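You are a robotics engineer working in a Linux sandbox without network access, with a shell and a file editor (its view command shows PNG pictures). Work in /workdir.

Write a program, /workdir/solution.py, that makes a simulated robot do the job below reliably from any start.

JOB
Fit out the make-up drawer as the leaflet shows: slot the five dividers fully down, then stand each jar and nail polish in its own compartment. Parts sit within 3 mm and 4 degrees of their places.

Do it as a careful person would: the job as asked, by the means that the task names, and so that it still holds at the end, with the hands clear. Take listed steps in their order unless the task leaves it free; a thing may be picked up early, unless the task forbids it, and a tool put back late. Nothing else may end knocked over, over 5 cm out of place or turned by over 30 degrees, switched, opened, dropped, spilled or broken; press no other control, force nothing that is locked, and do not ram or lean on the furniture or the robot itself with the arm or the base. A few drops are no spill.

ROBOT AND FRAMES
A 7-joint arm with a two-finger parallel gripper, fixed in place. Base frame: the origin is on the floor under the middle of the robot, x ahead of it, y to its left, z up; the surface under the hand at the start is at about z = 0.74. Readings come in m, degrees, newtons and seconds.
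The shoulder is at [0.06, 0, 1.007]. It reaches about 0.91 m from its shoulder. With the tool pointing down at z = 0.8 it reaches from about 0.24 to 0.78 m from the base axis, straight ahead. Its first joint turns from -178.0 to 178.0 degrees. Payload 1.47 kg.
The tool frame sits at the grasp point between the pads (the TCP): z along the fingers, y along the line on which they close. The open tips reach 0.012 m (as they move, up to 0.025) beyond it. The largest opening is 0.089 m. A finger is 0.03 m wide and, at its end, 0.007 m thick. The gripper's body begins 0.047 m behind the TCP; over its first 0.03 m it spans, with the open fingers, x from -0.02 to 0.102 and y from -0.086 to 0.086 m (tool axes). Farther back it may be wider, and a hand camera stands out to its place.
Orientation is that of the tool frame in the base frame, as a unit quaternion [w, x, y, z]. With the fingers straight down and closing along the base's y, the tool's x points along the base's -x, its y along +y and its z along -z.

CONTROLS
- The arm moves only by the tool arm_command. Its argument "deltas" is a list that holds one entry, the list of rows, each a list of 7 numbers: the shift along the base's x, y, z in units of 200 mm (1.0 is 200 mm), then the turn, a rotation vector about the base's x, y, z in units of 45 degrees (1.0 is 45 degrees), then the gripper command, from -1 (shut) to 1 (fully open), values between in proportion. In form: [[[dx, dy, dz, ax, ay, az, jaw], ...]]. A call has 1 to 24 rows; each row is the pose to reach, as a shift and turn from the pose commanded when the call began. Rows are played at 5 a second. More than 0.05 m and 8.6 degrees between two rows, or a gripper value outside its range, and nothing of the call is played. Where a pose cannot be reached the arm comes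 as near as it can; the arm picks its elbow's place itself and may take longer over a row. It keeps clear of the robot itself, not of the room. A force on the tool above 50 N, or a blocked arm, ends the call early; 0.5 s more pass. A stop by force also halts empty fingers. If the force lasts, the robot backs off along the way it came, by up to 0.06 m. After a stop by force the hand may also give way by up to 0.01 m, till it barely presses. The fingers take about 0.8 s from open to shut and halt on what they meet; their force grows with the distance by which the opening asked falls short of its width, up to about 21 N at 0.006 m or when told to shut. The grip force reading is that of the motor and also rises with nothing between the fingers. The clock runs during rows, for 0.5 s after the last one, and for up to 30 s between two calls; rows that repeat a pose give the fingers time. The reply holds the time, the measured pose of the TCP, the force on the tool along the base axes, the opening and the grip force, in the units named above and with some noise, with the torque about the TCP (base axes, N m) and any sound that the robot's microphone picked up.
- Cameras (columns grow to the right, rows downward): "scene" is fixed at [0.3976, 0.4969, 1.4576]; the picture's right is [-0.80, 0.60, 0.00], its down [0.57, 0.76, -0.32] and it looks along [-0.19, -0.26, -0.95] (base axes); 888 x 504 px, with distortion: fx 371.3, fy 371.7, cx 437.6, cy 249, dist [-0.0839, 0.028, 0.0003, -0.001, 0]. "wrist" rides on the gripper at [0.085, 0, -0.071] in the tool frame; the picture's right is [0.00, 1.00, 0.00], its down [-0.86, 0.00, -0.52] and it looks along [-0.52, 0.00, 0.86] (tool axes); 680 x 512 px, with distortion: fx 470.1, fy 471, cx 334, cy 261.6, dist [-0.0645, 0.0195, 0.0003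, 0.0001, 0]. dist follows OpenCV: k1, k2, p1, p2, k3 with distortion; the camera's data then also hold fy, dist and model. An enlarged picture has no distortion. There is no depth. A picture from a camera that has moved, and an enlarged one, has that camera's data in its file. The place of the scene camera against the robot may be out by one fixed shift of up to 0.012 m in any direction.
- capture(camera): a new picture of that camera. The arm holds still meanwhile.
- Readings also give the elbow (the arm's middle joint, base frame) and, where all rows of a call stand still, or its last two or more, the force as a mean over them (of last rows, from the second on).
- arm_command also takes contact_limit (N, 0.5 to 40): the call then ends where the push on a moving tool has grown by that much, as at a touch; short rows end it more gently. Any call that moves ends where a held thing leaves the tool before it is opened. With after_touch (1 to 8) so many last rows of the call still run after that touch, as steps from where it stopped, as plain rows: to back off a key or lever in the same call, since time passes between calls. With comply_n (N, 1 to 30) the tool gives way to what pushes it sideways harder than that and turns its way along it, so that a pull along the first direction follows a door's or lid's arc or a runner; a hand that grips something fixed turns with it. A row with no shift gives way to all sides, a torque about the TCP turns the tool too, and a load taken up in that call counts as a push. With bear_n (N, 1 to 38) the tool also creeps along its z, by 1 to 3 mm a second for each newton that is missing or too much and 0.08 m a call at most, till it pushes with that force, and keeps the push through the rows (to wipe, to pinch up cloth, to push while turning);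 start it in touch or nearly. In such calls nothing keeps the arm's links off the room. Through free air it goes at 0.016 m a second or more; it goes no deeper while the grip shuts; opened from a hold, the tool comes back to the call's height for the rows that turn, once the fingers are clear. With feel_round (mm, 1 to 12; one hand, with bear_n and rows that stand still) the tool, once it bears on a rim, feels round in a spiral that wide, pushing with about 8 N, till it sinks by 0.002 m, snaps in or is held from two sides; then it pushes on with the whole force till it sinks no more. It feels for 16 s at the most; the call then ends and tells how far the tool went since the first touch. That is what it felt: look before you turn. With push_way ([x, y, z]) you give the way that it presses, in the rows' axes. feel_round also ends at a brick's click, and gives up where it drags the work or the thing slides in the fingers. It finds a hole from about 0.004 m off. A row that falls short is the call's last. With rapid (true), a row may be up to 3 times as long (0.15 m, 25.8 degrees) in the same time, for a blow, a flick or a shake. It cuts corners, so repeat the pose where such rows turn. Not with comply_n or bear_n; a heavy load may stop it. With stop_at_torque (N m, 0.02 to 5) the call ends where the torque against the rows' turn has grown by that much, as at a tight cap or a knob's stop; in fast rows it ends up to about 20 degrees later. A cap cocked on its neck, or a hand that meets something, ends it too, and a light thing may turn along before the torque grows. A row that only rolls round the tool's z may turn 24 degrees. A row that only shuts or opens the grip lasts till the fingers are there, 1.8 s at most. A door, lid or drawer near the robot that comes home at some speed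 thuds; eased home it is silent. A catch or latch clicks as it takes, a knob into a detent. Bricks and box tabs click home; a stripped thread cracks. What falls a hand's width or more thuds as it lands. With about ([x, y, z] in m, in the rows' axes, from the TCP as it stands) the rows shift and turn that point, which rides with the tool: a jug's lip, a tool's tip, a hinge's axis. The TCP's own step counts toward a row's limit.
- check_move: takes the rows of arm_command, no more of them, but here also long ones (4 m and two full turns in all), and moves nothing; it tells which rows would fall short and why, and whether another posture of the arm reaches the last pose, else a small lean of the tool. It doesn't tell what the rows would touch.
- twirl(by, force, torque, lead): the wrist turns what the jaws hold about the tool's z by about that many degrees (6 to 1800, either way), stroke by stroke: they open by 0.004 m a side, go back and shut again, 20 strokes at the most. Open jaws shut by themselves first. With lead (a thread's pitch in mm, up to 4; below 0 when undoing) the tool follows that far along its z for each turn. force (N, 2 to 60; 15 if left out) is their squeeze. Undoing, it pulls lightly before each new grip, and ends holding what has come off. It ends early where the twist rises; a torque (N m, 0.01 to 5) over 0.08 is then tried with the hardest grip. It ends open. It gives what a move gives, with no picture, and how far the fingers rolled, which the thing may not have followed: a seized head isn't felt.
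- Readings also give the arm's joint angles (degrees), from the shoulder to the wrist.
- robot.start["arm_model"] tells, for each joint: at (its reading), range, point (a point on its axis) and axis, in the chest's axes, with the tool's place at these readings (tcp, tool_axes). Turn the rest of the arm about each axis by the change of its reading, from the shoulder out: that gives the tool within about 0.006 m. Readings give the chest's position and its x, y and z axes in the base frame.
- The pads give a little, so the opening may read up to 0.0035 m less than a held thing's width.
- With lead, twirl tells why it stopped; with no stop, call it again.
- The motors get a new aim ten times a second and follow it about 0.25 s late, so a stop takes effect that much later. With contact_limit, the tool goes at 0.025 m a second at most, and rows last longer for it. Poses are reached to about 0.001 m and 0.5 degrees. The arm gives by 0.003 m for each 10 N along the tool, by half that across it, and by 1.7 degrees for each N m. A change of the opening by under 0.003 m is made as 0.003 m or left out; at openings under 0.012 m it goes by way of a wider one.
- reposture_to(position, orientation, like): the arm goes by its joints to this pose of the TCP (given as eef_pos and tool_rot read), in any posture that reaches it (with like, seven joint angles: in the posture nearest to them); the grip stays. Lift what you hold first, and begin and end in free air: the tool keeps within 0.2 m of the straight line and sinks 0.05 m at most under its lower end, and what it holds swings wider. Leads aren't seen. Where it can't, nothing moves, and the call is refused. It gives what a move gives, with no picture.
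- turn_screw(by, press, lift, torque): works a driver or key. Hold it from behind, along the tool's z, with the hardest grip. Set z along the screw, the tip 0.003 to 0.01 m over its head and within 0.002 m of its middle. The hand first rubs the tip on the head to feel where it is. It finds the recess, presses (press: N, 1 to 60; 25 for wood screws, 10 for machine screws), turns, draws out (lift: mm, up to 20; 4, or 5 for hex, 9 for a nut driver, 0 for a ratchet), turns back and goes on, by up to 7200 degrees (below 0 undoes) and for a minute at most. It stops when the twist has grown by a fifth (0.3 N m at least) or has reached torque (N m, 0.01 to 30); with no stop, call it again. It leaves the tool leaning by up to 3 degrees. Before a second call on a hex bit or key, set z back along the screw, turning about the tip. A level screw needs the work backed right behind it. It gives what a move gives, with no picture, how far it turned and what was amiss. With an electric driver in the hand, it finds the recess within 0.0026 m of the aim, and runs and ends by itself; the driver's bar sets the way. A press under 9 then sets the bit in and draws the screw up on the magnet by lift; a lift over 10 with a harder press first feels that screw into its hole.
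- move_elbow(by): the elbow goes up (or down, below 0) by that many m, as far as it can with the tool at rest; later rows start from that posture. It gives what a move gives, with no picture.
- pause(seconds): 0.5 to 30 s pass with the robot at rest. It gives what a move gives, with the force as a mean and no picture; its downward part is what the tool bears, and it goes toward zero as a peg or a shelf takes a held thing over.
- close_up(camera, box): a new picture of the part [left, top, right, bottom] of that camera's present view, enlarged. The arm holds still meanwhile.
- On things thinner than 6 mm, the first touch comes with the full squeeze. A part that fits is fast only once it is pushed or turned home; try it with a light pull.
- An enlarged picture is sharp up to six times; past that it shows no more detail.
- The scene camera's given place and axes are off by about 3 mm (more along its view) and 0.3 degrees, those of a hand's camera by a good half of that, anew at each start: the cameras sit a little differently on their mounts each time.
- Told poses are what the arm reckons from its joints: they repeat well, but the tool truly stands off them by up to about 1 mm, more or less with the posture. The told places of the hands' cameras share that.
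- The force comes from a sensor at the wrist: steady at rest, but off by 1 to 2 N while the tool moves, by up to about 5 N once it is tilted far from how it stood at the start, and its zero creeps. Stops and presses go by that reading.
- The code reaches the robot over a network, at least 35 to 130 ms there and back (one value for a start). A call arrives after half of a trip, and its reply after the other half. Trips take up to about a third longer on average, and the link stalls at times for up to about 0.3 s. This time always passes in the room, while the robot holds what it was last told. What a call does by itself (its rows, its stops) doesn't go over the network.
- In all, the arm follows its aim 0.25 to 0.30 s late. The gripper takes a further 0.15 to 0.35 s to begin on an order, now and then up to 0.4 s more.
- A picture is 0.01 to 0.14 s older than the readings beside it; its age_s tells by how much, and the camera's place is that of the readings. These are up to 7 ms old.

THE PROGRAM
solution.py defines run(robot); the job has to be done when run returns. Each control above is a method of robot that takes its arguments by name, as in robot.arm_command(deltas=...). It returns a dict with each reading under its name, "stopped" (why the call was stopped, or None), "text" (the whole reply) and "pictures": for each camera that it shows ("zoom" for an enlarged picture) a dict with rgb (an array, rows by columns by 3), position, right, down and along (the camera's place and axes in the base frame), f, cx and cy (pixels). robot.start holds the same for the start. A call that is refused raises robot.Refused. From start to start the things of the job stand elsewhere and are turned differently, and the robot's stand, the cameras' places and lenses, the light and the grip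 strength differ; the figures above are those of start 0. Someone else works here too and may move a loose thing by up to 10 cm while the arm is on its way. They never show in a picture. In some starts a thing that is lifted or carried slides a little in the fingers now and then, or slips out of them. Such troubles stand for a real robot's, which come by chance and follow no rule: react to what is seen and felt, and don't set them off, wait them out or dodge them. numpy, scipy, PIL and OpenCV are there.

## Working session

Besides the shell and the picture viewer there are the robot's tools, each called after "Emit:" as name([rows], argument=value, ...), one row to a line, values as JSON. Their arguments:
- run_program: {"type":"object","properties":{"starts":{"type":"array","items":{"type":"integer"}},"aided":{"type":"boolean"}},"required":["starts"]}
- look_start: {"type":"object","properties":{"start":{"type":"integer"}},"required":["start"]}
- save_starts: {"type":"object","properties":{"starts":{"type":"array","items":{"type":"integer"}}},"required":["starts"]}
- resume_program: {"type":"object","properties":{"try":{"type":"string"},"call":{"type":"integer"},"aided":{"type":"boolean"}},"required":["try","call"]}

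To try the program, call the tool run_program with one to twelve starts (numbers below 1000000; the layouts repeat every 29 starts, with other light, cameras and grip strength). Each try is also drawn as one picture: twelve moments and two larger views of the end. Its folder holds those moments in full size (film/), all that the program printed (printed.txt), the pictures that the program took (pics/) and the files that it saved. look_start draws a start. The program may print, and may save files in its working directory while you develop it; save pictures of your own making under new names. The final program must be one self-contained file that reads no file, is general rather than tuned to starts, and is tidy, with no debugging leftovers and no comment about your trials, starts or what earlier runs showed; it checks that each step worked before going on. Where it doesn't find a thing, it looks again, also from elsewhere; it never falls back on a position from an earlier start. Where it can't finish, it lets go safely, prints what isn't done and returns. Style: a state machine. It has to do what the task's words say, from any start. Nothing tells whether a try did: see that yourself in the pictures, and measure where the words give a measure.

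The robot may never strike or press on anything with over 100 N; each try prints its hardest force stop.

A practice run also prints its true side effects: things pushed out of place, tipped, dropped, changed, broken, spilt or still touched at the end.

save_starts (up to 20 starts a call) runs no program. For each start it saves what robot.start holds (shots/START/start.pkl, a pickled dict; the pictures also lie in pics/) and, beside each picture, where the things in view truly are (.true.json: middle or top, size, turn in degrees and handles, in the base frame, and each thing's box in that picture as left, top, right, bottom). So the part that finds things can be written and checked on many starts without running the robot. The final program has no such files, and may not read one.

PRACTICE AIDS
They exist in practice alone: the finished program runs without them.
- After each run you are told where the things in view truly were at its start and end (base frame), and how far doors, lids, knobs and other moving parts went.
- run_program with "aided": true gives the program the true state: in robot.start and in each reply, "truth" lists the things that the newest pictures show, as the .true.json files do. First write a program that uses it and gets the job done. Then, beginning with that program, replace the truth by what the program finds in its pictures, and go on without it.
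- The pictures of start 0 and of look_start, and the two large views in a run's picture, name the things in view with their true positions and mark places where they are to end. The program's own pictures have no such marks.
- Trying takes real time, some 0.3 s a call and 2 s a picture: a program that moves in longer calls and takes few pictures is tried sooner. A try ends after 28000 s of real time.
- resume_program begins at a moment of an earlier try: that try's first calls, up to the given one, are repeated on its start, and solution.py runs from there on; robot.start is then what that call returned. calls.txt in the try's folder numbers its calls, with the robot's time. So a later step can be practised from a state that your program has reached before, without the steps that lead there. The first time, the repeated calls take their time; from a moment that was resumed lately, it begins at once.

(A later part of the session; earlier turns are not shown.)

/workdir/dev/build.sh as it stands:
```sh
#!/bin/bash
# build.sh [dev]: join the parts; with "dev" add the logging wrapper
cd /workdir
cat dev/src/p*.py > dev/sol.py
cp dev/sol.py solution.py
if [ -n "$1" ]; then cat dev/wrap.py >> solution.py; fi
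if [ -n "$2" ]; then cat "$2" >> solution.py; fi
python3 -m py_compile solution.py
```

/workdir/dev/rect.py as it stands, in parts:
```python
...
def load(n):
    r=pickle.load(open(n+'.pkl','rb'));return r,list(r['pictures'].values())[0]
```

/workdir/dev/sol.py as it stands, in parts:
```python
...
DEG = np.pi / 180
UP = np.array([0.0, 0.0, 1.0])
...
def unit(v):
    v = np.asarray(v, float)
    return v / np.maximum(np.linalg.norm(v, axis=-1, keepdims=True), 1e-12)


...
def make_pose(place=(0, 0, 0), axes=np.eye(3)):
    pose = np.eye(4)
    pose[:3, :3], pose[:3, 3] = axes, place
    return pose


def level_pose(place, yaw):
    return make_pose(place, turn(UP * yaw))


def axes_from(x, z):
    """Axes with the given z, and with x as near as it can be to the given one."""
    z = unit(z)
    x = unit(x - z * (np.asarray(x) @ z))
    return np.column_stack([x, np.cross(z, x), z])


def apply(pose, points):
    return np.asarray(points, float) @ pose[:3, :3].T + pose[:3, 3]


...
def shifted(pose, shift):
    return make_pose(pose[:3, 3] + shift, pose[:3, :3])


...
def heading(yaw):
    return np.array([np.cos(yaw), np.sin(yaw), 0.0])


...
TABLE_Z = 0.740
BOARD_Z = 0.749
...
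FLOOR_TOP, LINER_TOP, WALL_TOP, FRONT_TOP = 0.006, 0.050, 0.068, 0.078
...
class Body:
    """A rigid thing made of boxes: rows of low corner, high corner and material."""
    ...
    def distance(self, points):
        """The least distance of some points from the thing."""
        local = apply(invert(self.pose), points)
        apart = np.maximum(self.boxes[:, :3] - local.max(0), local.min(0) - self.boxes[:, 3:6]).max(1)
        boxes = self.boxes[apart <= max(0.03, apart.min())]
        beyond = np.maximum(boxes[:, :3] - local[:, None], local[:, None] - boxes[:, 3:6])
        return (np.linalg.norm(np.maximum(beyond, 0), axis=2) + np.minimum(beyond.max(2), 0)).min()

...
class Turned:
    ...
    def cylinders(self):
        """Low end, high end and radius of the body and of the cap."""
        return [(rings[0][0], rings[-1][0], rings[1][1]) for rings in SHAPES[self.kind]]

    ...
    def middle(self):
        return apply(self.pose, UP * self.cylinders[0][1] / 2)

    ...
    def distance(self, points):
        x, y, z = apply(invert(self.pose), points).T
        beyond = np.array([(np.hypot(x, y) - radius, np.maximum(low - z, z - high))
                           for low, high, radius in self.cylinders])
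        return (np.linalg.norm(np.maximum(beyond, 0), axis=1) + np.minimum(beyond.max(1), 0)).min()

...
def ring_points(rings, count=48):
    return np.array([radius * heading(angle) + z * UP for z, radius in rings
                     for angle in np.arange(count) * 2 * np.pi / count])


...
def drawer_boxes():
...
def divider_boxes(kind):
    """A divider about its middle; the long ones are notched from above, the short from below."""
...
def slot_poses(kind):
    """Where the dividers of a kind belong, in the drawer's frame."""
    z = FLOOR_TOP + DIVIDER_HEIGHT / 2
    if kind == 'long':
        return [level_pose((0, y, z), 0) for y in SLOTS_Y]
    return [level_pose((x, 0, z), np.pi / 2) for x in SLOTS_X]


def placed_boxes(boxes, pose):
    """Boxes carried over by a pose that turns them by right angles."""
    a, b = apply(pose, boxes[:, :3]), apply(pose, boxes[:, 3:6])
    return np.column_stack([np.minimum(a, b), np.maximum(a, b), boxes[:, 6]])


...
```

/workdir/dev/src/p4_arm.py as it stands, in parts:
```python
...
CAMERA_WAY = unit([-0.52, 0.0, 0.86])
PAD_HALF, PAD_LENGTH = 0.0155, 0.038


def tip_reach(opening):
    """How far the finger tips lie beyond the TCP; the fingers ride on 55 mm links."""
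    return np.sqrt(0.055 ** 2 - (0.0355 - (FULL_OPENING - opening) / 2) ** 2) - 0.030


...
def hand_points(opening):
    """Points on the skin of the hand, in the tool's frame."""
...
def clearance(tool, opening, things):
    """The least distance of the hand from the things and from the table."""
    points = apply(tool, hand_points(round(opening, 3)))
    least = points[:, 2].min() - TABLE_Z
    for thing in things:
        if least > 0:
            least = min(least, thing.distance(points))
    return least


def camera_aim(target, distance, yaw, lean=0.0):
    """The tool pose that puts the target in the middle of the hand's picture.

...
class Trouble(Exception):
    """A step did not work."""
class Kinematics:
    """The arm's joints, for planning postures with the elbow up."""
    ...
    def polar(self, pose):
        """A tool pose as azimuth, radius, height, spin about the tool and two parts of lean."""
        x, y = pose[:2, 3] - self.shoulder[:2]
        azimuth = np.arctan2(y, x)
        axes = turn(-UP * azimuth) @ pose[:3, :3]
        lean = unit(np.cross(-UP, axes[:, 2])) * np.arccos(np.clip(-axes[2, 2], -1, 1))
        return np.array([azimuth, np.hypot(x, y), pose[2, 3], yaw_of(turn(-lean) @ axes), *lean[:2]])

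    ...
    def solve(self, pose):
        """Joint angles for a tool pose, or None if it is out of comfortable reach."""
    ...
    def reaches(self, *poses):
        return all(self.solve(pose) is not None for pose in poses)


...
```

View /workdir/start0/pics/000_scene.png

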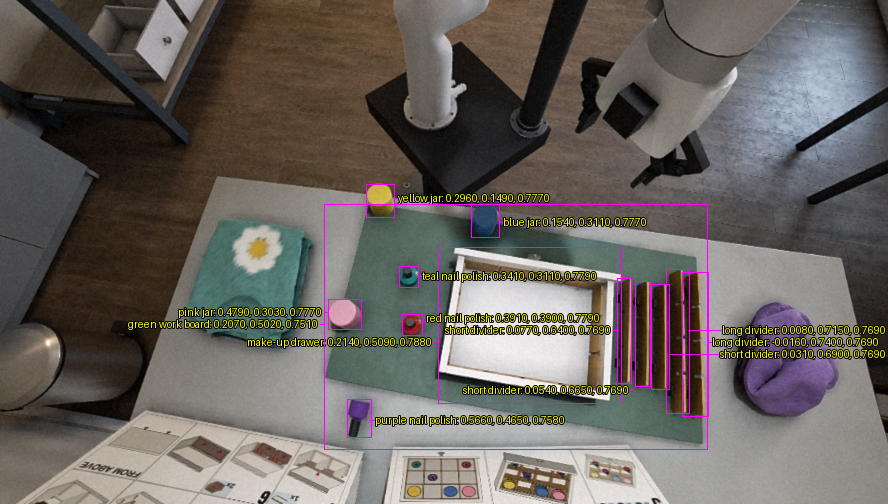

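```bash
cd /workdir; ls runs | tail -30; ls runs/012_start7 runs/012_start7/pics; cat dev/x2.py; cat dev/a5.py; cat dev/mont.py; python3 - <<'E'
import json
print(json.dumps(json.load(open('/workdir/shots/0/pics/000_scene.true.json')),indent=0)[:200])
E
```

```text
002_start1
004_start1
005_start16
006_start2
007_start2
008_start3
010_start16
011_start16
012_start0
012_start12
012_start16
012_start18
012_start20
012_start23
012_start28
012_start3
012_start5
012_start7
012_start8
012_start9
runs/012_start7:
calls.pkl
calls.txt
film
film.png
log.txt
pics
printed.txt
solution.py

runs/012_start7/pics:
000_scene.json
000_scene.png
000_wrist.json
000_wrist.png
003_wrist.json
003_wrist.png
005_wrist.json
005_wrist.png
008_wrist.json
008_wrist.png
010_wrist.json
010_wrist.png
013_wrist.json
013_wrist.png
015_wrist.json
015_wrist.png
018_wrist.json
018_wrist.png
021_wrist.json
021_wrist.png
031_wrist.json
031_wrist.png
042_wrist.json
042_wrist.png
069_wrist.json
069_wrist.png
073_wrist.json
073_wrist.png
083_wrist.json
083_wrist.png
094_wrist.json
094_wrist.png
124_wrist.json
124_wrist.png
128_wrist.json
128_wrist.png
137_wrist.json
137_wrist.png
147_wrist.json
147_wrist.png
178_wrist.json
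178_wrist.png
180_wrist.json
180_wrist.png
188_wrist.json
188_wrist.png
197_wrist.json
197_wrist.png
228_wrist.json
228_wrist.png
230_wrist.json
230_wrist.png
238_wrist.json
238_wrist.png
246_wrist.json
246_wrist.png
277_wrist.json
277_wrist.png
279_wrist.json
279_wrist.png
281_wrist.json
281_wrist.png
284_wrist.json
284_wrist.png
289_wrist.json
289_wrist.png
292_wrist.json
292_wrist.png
294_wrist.json
294_wrist.png
296_wrist.json
296_wrist.png
298_wrist.json
298_wrist.png
300_wrist.json
300_wrist.png
302_wrist.json
302_wrist.png
305_wrist.json
305_wrist.png
307_wrist.json
307_wrist.png
309_wrist.json
309_wrist.png
311_wrist.json
311_wrist.png


# data collection: close views of each item, by the true places
def _collect(job, robot):
    T = {}
    for n, k, r in robot.calls:
        if isinstance(r, dict):
            for t in r.get('truth', []):
                T[t['name']] = t
    note('COLLECT')
    job.look(job.in_drawer(0.2, -0.06, 0), 0.45, job.back - np.pi / 2, 31 * DEG)
    try:
        job.look(job.in_drawer(0.42, 0.27, 0.07), 0.47, job.back, 62 * DEG)
    except Trouble as e:
        note('no second leaflet view', e)
    for n, k, r in robot.calls:
        if isinstance(r, dict):
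            for t in r.get('truth', []):
                T[t['name']] = t
    for colour, kind in ITEMS:
        t = T.get(colour + ' ' + kind)
        if t is None:
            note('unseen', colour)
            continue
        c = np.array(t['centre'])
        az = np.arctan2(c[1], c[0] - 0.06)
        for d in (-50, 50):
            try:
                job.look(c, 0.27, az + d * DEG, 0)
                note('ITEMVIEW', colour)
            except Trouble as e:
                note('no view', colour, e)


def _run(robot):
    job = Job(robot)
    job.run()
    if not job.arm.holding:
        _collect(job, robot)
import sys,time; sys.path.insert(0,'/workdir/dev')
from dv import *
import re
from multiprocessing import Pool
def centre(fit,k): return apply(fit.pose,UP*(.028 if k=='jar' else .0305))
def one(d):
    r=Run(d); txt=[]
    nb=int(re.search(r'\[(\d+)\] board',r.log).group(1)); D=r.fitpose('drawer',nb); D[2,3]=BOARD_Z; B=r.fitpose('board'); B[2,3]=BOARD_Z
    sc=[Body(drawer_boxes(),D),Body(board_boxes(),B)]
    T={t['name']:t for n in r.files for t in r.truth(n)}
    ns=[n for n in r.files if n<=nb]
    vs=[r.view(n) for n in ns[:4]+ns[5:6]]
    line=d[-7:]+' '
    for c,k in ITEMS:
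        t0=time.time(); f=locate_item(vs,Turned(c,k,None),sc); t=T.get(c+' '+k)
        if f.pose is None: line+='%s NONE | '%c[:3]; continue
        line+='%s %.2f/%d e%.0f t%.0f/%s %.1fs| '%(c[:3],f.support,f.count,np.linalg.norm(centre(f,k)-t['centre'])*1e3,tilt_of(f.pose)/DEG,t['tilt'],time.time()-t0)
    txt.append(line)
    for c,k in ITEMS:
        ns=[int(m.group(1)) for m in re.finditer(r'\[(\d+)\] ITEMVIEW '+c,r.log)]
        if ns:
            vs=[r.view(n) for n in ns]; f=locate_item(vs,Turned(c,k,None),sc); t=T[c+' '+k]
            txt.append('     %s %.2f/%d e%s t%.1f/%s'%(c,f.support,f.count,((centre(f,k)-t['centre'])*1e3).round(1),tilt_of(f.pose)/DEG,t['tilt'])+(' groove %.2f %.2f'%(groove_contrast(vs,f.pose),groove_contrast(vs,f.pose@make_pose(.056*UP,turn((np.pi,0,0))))) if k=='jar' else ''))
            if d.endswith('t9') or d.endswith('t28'):
                for j,v in enumerate(vs):
                    p=(v.project(centre(f,k))).astype(int); im=draw(v,f,scale=2); im=cv2.copyMakeBorder(im,200,200,200,200,0)
                    cv2.imwrite('/tmp/iv_%s_%s_%d.png'%(d[-2:],c,j),im[2*p[1]+200-150:2*p[1]+200+150,2*p[0]+200-130:2*p[0]+200+130])
    return '\n'.join(txt)
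with Pool(2) as p: print('\n'.join(p.map(one,sorted(glob.glob('runs/012_*')))))
cv2.imwrite('dev/m0.png',mont([cv2.imread('/tmp/iv_%s_%s_%d.png'%(s,c,j)) for s,j in (('t9',0),('t9',1),('28',0)) for c,k in ITEMS],6))
import sys, pickle, numpy as np, cv2
def mont(ims, cols):
    h=max(i.shape[0] for i in ims); w=max(i.shape[1] for i in ims)
    rows=(len(ims)+cols-1)//cols
    M=np.zeros((rows*h,cols*w,3),np.uint8)
    for k,i in enumerate(ims):
        M[(k//cols)*h:(k//cols)*h+i.shape[0],(k%cols)*w:(k%cols)*w+i.shape[1]]=i
    return M
if __name__=='__main__':
  for g in range(5):
    ims=[]
    for s in range(g*6,min(29,g*6+6)):
        d=pickle.load(open(f'shots/{s}/start.pkl','rb'))
        im=d['pictures']['scene']['rgb'][:,:,::-1].copy()
        cv2.putText(im,str(s),(5,30),0,1,(0,0,255),2)
        ims.append(im)
    cv2.imwrite(f'dev/m{g}.png',mont(ims,2))
{
"time_s": 0.0,
"things": [
{
"name": "make-up drawer",
"centre": [
0.214,
0.509,
0.788
],
"size": [
0.304,
0.243,
0.078
],
"yaw": -47.0,
"tilt": 0,
"foot_top_z": [
0.749,
0.827
],
"box": [
438,
247,
```

```bash
cd /workdir; for d in runs/012_*; do echo $d; grep -E "\] h (4[0-9]|3[0-9]|2[0-9]|1[0-9])" $d/log.txt | grep SNAG | head -6; done; sed -n 1,70p runs/012_start7/log.txt
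```

```text
runs/012_start0
[85] h 39 [-1.3 -0.7  1. ] [-0.03 -0.26 -0.12] [-0.7 -0.2] SNAG
[87] h 32 [-1.9 -0.7  5.1] [ 0.08 -0.29 -0.04] [-0.7 -0.1] SNAG
[88] h 32 [ 2.  -0.5  2. ] [-0.02  0.12 -0.08] [ 0.7 -0. ] SNAG
runs/012_start12
[80] h 39 [1.  0.4 1.5] [ 0.03  0.21 -0.07] [0.7 0. ] SNAG
[82] h 32 [0.3 2.6 6.9] [ 0.01  0.21 -0.09] [0.  0.7] SNAG
[83] h 32 [0.1 2.4 6.6] [ 0.05  0.15 -0.1 ] [0.  0.7] SNAG
[84] h 32 [-0.5 -1.6  2.2] [ 0.06 -0.12 -0.07] [-0.  -0.7] SNAG
[85] h 32 [-0.4 -0.   2. ] [-0.   -0.15 -0.07] [-0. -0.] SNAG
[86] h 32 [-0.4  0.4  1.3] [-0.05 -0.15 -0.07] [-0.  0.] SNAG
runs/012_start16
runs/012_start18
[43] h 41.5 [-1.2 -0.8  2. ] [ 0.07 -0.23 -0.03] [-0.7 -0.2] SNAG
[44] h 41.5 [-0.9 -0.6  1.7] [ 0.04 -0.18 -0.05] [-0.7 -0.2] SNAG
runs/012_start20
runs/012_start23
runs/012_start28
[166] h 41.5 [-0.9  0.1  0.9] [ 0.04 -0.17 -0.06] [-0.7  0. ] SNAG
[210] h 41.5 [ 0.4 -0.8  1.5] [ 0.02 -0.11 -0.04] [ 0.  -0.7] SNAG
runs/012_start3
[79] h 39 [-1.6  0.8  1.9] [-0.01 -0.27  0.04] [-0.7  0.2] SNAG
[163] h 39 [-2.1 -1.1  2.8] [-0.01 -0.31 -0.01] [-0.7 -0.3] SNAG
[207] h 43.5 [ 1.1 -1.6  1.1] [0.09 0.23 0.08] [ 0.3 -0.6] SNAG
[209] h 41.5 [-0.6 -0.8  3.2] [0.05 0.14 0.07] [-0.3 -0.6] SNAG
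[210] h 41.5 [ 0.8 -0.   2.9] [0.07 0.22 0.07] [ 0.7 -0. ] SNAG
[212] h 39 [-1.5 -0.1  4.3] [0.08 0.12 0.03] [-0.7 -0. ] SNAG
runs/012_start5
runs/012_start7
[177] h 43.5 [-3.  -1.4  4.3] [-0.   -0.36 -0.13] [-0.7 -0.2] SNAG
runs/012_start8
runs/012_start9
[0] == find_drawer 
[2] drawer Fit([510.4 259.5 748.2] yaw -89.65 tilt 0.01 sup 0.91 n 466 sig [0.05 0.06 0.11 0.1  0.08 0.02])
[2] == calibrate_camera 
[4] drawer Fit([513.7 260.6 749.3] yaw -89.58 tilt 0.23 sup 0.88 n 385 sig [0.04 0.03 0.06 0.06 0.03 0.02])
[6] drawer Fit([509.8 262.2 749.4] yaw -89.50 tilt 0.20 sup 0.78 n 342 sig [0.04 0.03 0.06 0.06 0.03 0.02])
[8] drawer Fit([511.1 259.1 749.5] yaw -89.60 tilt 0.19 sup 0.75 n 328 sig [0.05 0.04 0.06 0.04 0.06 0.02])
[8] mounting [-1.41 -0.25 -0.05  0.12 -0.1  -0.21]
[8] drawer Fit([512.  261.1 749.3] yaw -89.44 tilt 0.04 sup 0.75 n 328 sig [0.05 0.04 0.06 0.04 0.05 0.02])
[8] == read_leaflet 
[10] leaflet P([724.9 314.5 740. ] yaw -91.84 tilt 0.0) 0.4974 {'pink': (-0.0975, 0.0635), 'yellow': (0.0975, 0.0635), 'blue': (-0.0325, 0.0635), 'teal': (0.0975, -0.0635), 'purple': (0.0325, 0.0), 'red': (-0.0975, -0.0635)}
[10] == survey 
[14] board Fit([489.7 261.  749.1] yaw -89.43 tilt 0.16 sup 0.94 n 523 sig [0.05 0.1  0.12 0.08 0.03 0.01])
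[14] == next_part 
[14] == find_divider long divider
[17] divider Fit([486.8 586.3 769.4] yaw 0.68 tilt 0.01 sup 0.99 n 81 sig [0.31 0.07 0.47 0.18 0.1  0.04])
[17] == pick_divider long divider
[17] lean 8
[25] hover Fit([486.7 586.1 769.2] yaw 0.65 tilt 0.06 sup 1.00 n 46 sig [0.18 0.07 0.49 0.18 0.1  0.05])
[27] gripped R([485.1 586.2 792.9] F[0.1, 0.0, 0.3] T[0.01, 0.02, -0.02] w4.0 ff26.0 )
[29] == carry_divider long divider
[32] == slot_divider long divider
[33] drawer Fit([511.9 261.3 749.3] yaw -89.41 tilt 0.08 sup 0.85 n 200 sig [0.06 0.03 0.08 0.07 0.04 0.02])
[33] in hand Fit([480.2 260.9 866.1] yaw 90.34 tilt 4.78 sup 0.85 n 17 sig [0.2  0.17 1.96 0.24 1.82 0.14]) [-0.06 -0.24  1.54  0.11 -4.66 -0.3 ]
[36] h 65 [ 0.1 -0.2  0.2] [0.04 0.01 0.  ] [ 0. -0.] 
[37] h 62.5 [ 0.1 -0.1  0. ] [ 0.02 -0.01  0.  ] [ 0. -0.] 
[38] h 60.5 [-0.  -0.1  0. ] [ 0.01 -0.03  0.  ] [-0. -0.] 
[39] h 58.5 [ 0.1 -0.2  0. ] [0.04 0.   0.  ] [ 0. -0.] 
[40] h 53 [-0.2 -0.2  0.2] [ 0.03 -0.03  0.  ] [-0. -0.] 
[41] h 46 [0.6 0.1 0.8] [ 0.02  0.12 -0.03] [0. 0.] 
[42] h 43.5 [-0.1  0.2 -0.1] [ 0.01 -0.01 -0.04] [-0.  0.] 
[43] h 41.5 [-0.1  0.2 -0.2] [ 0.01 -0.02 -0.04] [-0.  0.] 
[44] h 39 [ 0.1 -0.   0.1] [ 0.04  0.01 -0.03] [ 0. -0.] 
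[45] h 32 [0.1 0.1 0. ] [ 0.06 -0.02 -0.05] [0. 0.] 
[46] h 24 [ 0.   0.2 -0.1] [ 0.02 -0.02 -0.05] [0. 0.] 
[47] h 15 [0.2 0.2 0.2] [-0.01  0.04 -0.05] [0. 0.] 
[48] h 7 [0.2 0.3 0.3] [-0.    0.03 -0.04] [0. 0.] 
[49] seated 4.868 R([479.9 259.7 804.2] F[-0.4, 0.6, 0.3] T[-0.01, 0.02, -0.06] w4.0 ff25.5 stopped in row 4: the force on the tool changed by as much as was asked; the commanded pose now lies on the row's line, as far along as the tool got) [0.0303 0.     0.    ]
[51] == check_divider long divider
[55] drawer Fit([511.9 261.4 749.3] yaw -89.37 tilt 0.22 sup 0.73 n 243 sig [0.06 0.04 0.07 0.04 0.06 0.02])
[55] check Fit([480.2 260.6 775. ] yaw 90.62 tilt 0.12 sup 0.91 n 89 sig [0.09 0.22 0.31 0.22 0.15 0.09]) P([479.9 261.  775. ] yaw 90.63 tilt 0.0)
[55] == next_part long divider
[55] == find_divider long divider
[58] divider Fit([486.4 552.  769.4] yaw 0.64 tilt 0.00 sup 1.00 n 82 sig [0.18 0.07 0.3  0.18 0.1  0.04])
[58] == pick_divider long divider
[58] lean 0
[66] hover Fit([486.4 552.  769.3] yaw 0.61 tilt 0.01 sup 1.00 n 52 sig [0.19 0.07 0.48 0.18 0.1  0.03])
[68] gripped R([486.7 552.4 793.6] F[0.1, -0.1, -0.1] T[0.02, 0.01, 0.01] w4.0 ff25.8 )
[70] == carry_divider long divider
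[74] == slot_divider long divider
[75] drawer Fit([511.9 261.1 749.1] yaw -89.43 tilt 0.10 sup 0.78 n 245 sig [0.05 0.03 0.05 0.04 0.03 0.02])
[75] in hand Fit([545.  261.8 868. ] yaw 90.20 tilt 4.07 sup 0.83 n 15 sig [0.2  0.17 2.12 0.23 2.11 0.15]) [-0.03 -0.46  3.49  0.02 -3.66 -0.29]
[78] h 65 [-0.1  0.2 -0.2] [-0.03 -0.03  0.  ] [-0.  0.] 
[79] h 62.5 [ 0.   0.3 -0.1] [-0.03 -0.01  0.  ] [0. 0.] 
[80] h 60.5 [0.  0.2 0. ] [-0.02 -0.04  0.  ] [0. 0.] 
[81] h 58.5 [ 2. -0.  2.] [0.   0.27 0.01] [ 0.7 -0. ] SNAG
[82] h 58.5 [ 1.6 -0.   2.3] [0.   0.3  0.01] [ 0.7 -0. ] SNAG
[83] h 58.5 [-0.1  0.2 -0.1] [-0.02 -0.02  0.  ] [-0.  0.] 
[84] h 53 [0. 0. 0.] [ 0.01 -0.02 -0.01] [0. 0.] 
[85] h 46 [ 0.   0.  -0.1] [ 0.01 -0.03 -0.01] [0. 0.] 
[86] h 43.5 [-0.1  0.  -0.2] [-0.01 -0.03  0.  ] [-0.  0.] 
[87] h 41.5 [ 0.   0.  -0.4] [ 0.01 -0.01  0.  ] [0. 0.] 
[88] h 39 [ 0.1 -0.  -0.1] [ 0.    0.   -0.01] [ 0. -0.] 
[89] h 32 [-0.1  0.1 -0.3] [-0.   -0.03  0.  ] [-0.  0.] 
[90] h 24 [ 0.   0.3 -0.3] [ 0.02 -0.01 -0.02] [0. 0.] 
[91] h 15 [ 0.   0.  -0.2] [ 0.03 -0.01 -0.01] [0. 0.] 
[92] h 7 [-0.1 -0.1 -0.3] [ 0.03 -0.03  0.  ] [-0. -0.] 
[93] seated 0.02848 R([543.8 262.5 799.6] F[-0.2, -0.4, 0.4] T[0.05, 0.03, 0.0] w4.0 ff25.8 stopped in row 7: the force on the tool changed by as much as was asked; the commanded pose now lies on the row's line, as far along as the tool got) [ 1.4 -0.   0. ]
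[95] == check_divider long divider
[100] drawer Fit([511.7 261.2 748.9] yaw -89.33 tilt 0.12 sup 0.71 n 265 sig [0.05 0.06 0.07 0.05 0.07 0.04])
[100] check Fit([544.1 262.  774.3] yaw 90.67 tilt 0.45 sup 0.75 n 55 sig [0.11 0.24 0.35 0.42 0.18 0.1 ]) P([543.7 261.6 775. ] yaw 90.67 tilt 0.0)
```

```bash
cd /workdir; cp -r dev/src dev/src_old2
cat > dev/src/p5_plan.py <<'E'


# ---------------------------------------------------------------- planning how to take and set down

@dataclass
class Grasp:
    """The tool's pose in a part's frame, and the part's width between the pads."""
    tool: np.ndarray
    width: float


@dataclass
class Move:
    """How an item is taken at `source` and set down at `target` (both poses of the item)."""
    grasp: Grasp
    source: np.ndarray
    opening: float
    target: np.ndarray
    final: bool


RELEASE = 0.005
PITCHES = (0, 12, -12, 24, -24, 36, 45, 54, -36, 66, 78, 90, -90, 102, -102, 114, 135)


def pad_grasp(anchor, width, pitch, inset, offset=0.0):
    """The pads meet the anchor point `inset` behind their tips and `offset` beside their middle."""
    axes = axes_from((np.cos(pitch), 0, np.sin(pitch)), (np.sin(pitch), 0, -np.cos(pitch)))
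    return Grasp(make_pose(anchor - axes @ (offset, 0, tip_reach(width) - inset), axes), width)


def item_grasps(item, final):
    """Ways to hold an item, the most upright first. In the drawer a jar is held by its lid."""
    low, high, radius = item.cylinders[-1]
    for pitch in np.array(PITCHES) * DEG:
        if item.kind != 'jar':
            inset = 0.008 if abs(pitch) < 30 * DEG else 0.005
            height = low + 0.003 + inset * abs(np.cos(pitch)) + PAD_HALF * abs(np.sin(pitch))
            yield pad_grasp(UP * height, 2 * radius, pitch, inset)
        elif not final:
            yield pad_grasp(UP * high * 0.55, 2 * radius, pitch, 0.008)
        elif abs(pitch) < 15 * DEG:
            for depth, offset in product((0.013, 0.010), (0, 0.0075, -0.0075)):
                yield pad_grasp(UP * (high - depth + 0.005), 2 * radius, pitch, 0.005, offset)


def backed(tool, distance):
    return shifted(tool, -tool[:3, 2] * distance)


def spins(pose, grasp):
    """The item's pose turned about its own axis, in all ways that keep the hand above it."""
    axis = pose[:3, 2]
    level = make_pose(pose[:3, 3], axes_from(UP if abs(axis[2]) < 0.999 else pose[:3, 0], axis))
    for angle in np.arange(0, 360, 15) * DEG:
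        spun = level @ level_pose((0, 0, 0), angle)
        axes = (spun @ grasp.tool)[:3, :3]
        if axes[2, 2] < -np.cos(56 * DEG) and abs(axes[2, 1]) < max(0.2, 0.45 * abs(axis[2])):
            yield spun


class Planner:
    """Finds a grasp that suits both the place where an item is and a place where it can go."""

    def __init__(self, kinematics, item, things):
        self.kinematics, self.item, self.things = kinematics, item, things

    def strain(self, tool):
        """A small penalty for a turned wrist and for leaning inward, in units of clearance."""
        values = self.kinematics.polar(tool)
        return 0.0003 * abs(values[3]) + 0.002 * values[5]

    def best(self, options, need):
        """Of options (room, preference, tool, result), the best with enough room and in reach."""
        for room, _, tool, result in sorted(options, key=lambda o: self.strain(o[2]) - o[0] - o[1]):
            if room >= need and self.kinematics.reaches(tool, backed(tool, 0.05), shifted(tool, UP * 0.07)):
                return result
        return None

    def taking(self, grasp, need):
        for play in (0.022, 0.012, RELEASE):
            opening, options = grasp.width + play, []
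            for pose in spins(self.item.pose, grasp):
                tool = pose @ grasp.tool
                room = min(0.012, clearance(tool, grasp.width, self.things),
                           *(clearance(backed(tool, d), opening, self.things) for d in (0, 0.015, 0.03)))
                options.append((room, 0.0, tool, (pose, opening)))
            found = self.best(options, max(need, play / 8))
            if found:
                return found
        return None

    def setting(self, grasp, target, need):
        options = []
        for pose in spins(target, grasp):
            tool = pose @ grasp.tool
            room = min(0.008, *(clearance(shifted(tool, UP * d), grasp.width + RELEASE, self.things)
                                for d in (0, 0.012)))
            inward = tool[:3, 0] @ unit(self.things[0].pose[:3, 3] - pose[:3, 3])
            options.append((room, 0.0005 * inward, tool, pose))
        return self.best(options, need)

    def plan(self, targets, final, need):
        for grasp in item_grasps(self.item, final):
            if any(next(spins(target, grasp), None) is not None for target in targets):
                taken = self.taking(grasp, need)
                for target in targets if taken else ():
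                    pose = self.setting(grasp, target, need if final else 0.005)
                    if pose is not None:
                        return Move(grasp, *taken, pose, final)
        return None

    def free_spots(self, board):
        """Clear places on the board, the roomiest and nearest first."""
        rated = []
        for x, y in product(np.arange(-0.30, 0.301, 0.025), np.arange(-0.125, 0.126, 0.025)):
            spot = apply(board.pose, (x, y, 0))
            rim = spot + ring_points(((0.035, 0.0),), 1)
            room = min(thing.distance(rim) for thing in self.things if thing is not board)
            if room > 0.055 and board.distance(rim) > 0.034 and 0.42 < np.hypot(*spot[:2]) < 0.64:
                rated.append((0.1 * np.linalg.norm(spot - self.item.middle) - min(room, 0.09), spot))
        spots = []
        for _, spot in sorted(rated, key=lambda r: r[0]):
            if all(np.linalg.norm(spot - other) > 0.06 for other in spots):
                spots.append(spot)
        return spots[:3]

    def next_move(self, place, board):
        """Straight to its place; else upright onto a free spot; else laid there, top toward the robot."""
        spots = self.free_spots(board)
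        _, length, radius = self.item.cylinders[0]
        lying = []
        for swing, spot in product((0, 70 * DEG, -70 * DEG), spots):
            axis = -heading(np.arctan2(spot[1], spot[0]) + swing)
            lying.append(make_pose(spot + UP * radius - axis * length / 2, axes_from(UP, axis)))
        for need in (0.0015, 0.0):
            move = (self.plan([place], True, need) or self.plan([make_pose(spot) for spot in spots], False, need)
                    or self.plan(lying, False, need))
            if move:
                return move
        raise Trouble('there is no way to take it')
E
python3 - <<'E'
import re
p='/workdir/dev/src/p4_arm.py'
s=open(p).read()
s=s.replace('''    """The least distance of the hand from the things and from the table."""
    points = apply(tool, hand_points(round(opening, 3)))
    least = points[:, 2].min() - TABLE_Z
    for thing in things:
        if least > 0:
            least = min(least, thing.distance(points))
    return least
''','''    """The least distance of the hand from the things and from the table.

    All but the fingers has to stay over whatever else may lie flat on the table."""
    skin = hand_points(round(opening, 3))
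    points = apply(tool, skin)
    least = (points[:, 2] - TABLE_Z - CLUTTER_HEIGHT * (skin[:, 2] < -0.06)).min()
    for thing in things:
        if least > -0.001:
            least = min(least, thing.distance(points))
    return least
''')
s=s.replace("PAD_HALF, PAD_LENGTH = 0.0155, 0.038\n","PAD_HALF, PAD_LENGTH = 0.0155, 0.038\nCLUTTER_HEIGHT = 0.048\n")
open(p,'w').write(s)
E
dev/build.sh; cat > dev/t4.py <<'E'
import sys,time; sys.path.insert(0,'/workdir/dev')
from dv import *
s=pickle.load(open('shots/0/start.pkl','rb')); K=Kinematics(s)
T={t['name']:t for t in json.load(open('shots/0/pics/000_scene.true.json'))['things']}
print(T['make-up drawer'],T['purple nail polish'],T['green work board'])
D=level_pose((0.214+0.0125*np.cos(43*DEG),0.509+0.0125*np.sin(43*DEG),BOARD_Z),-47*DEG)
dr=Body(np.vstack([drawer_boxes()]+[placed_boxes(divider_boxes(k),p) for k in('long','short') for p in slot_poses(k)]),D)
t=level_pose((0.3,0.3,0.8),0)@pad_grasp(UP*.04,.049,0,.005).tool
t0=time.time()
for i in range(20): clearance(D@t,0.05,[dr])
print((time.time()-t0)/20,len(hand_points(0.05)))
t=D@level_pose((0.0975,0.0635,FLOOR_TOP),0)@pad_grasp(UP*.05,.049,0,.005).tool
t0=time.time()
for i in range(20): clearance(t,0.05,[dr])
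print((time.time()-t0)/20)
t0=time.time()
for i in range(20): K.solve(t)
print((time.time()-t0)/20)
E
python3 dev/t4.py
```

```text
{'name': 'make-up drawer', 'centre': [0.214, 0.509, 0.788], 'size': [0.304, 0.243, 0.078], 'yaw': -47.0, 'tilt': 0, 'foot_top_z': [0.749, 0.827], 'box': [438, 247, 621, 403]} {'name': 'purple nail polish', 'centre': [0.566, 0.465, 0.758], 'size': [0.036, 0.036, 0.061], 'yaw': -48.0, 'tilt': 90, 'foot_top_z': [0.733, 0.783], 'box': [347, 399, 371, 437]} {'name': 'green work board', 'centre': [0.207, 0.502, 0.751], 'size': [0.7, 0.36, 0.023], 'yaw': -47.0, 'tilt': 0, 'foot_top_z': [0.74, 0.763], 'box': [324, 204, 707, 449]}
0.00021278858184814453 698
0.0019002318382263183
0.0007575631141662597
```

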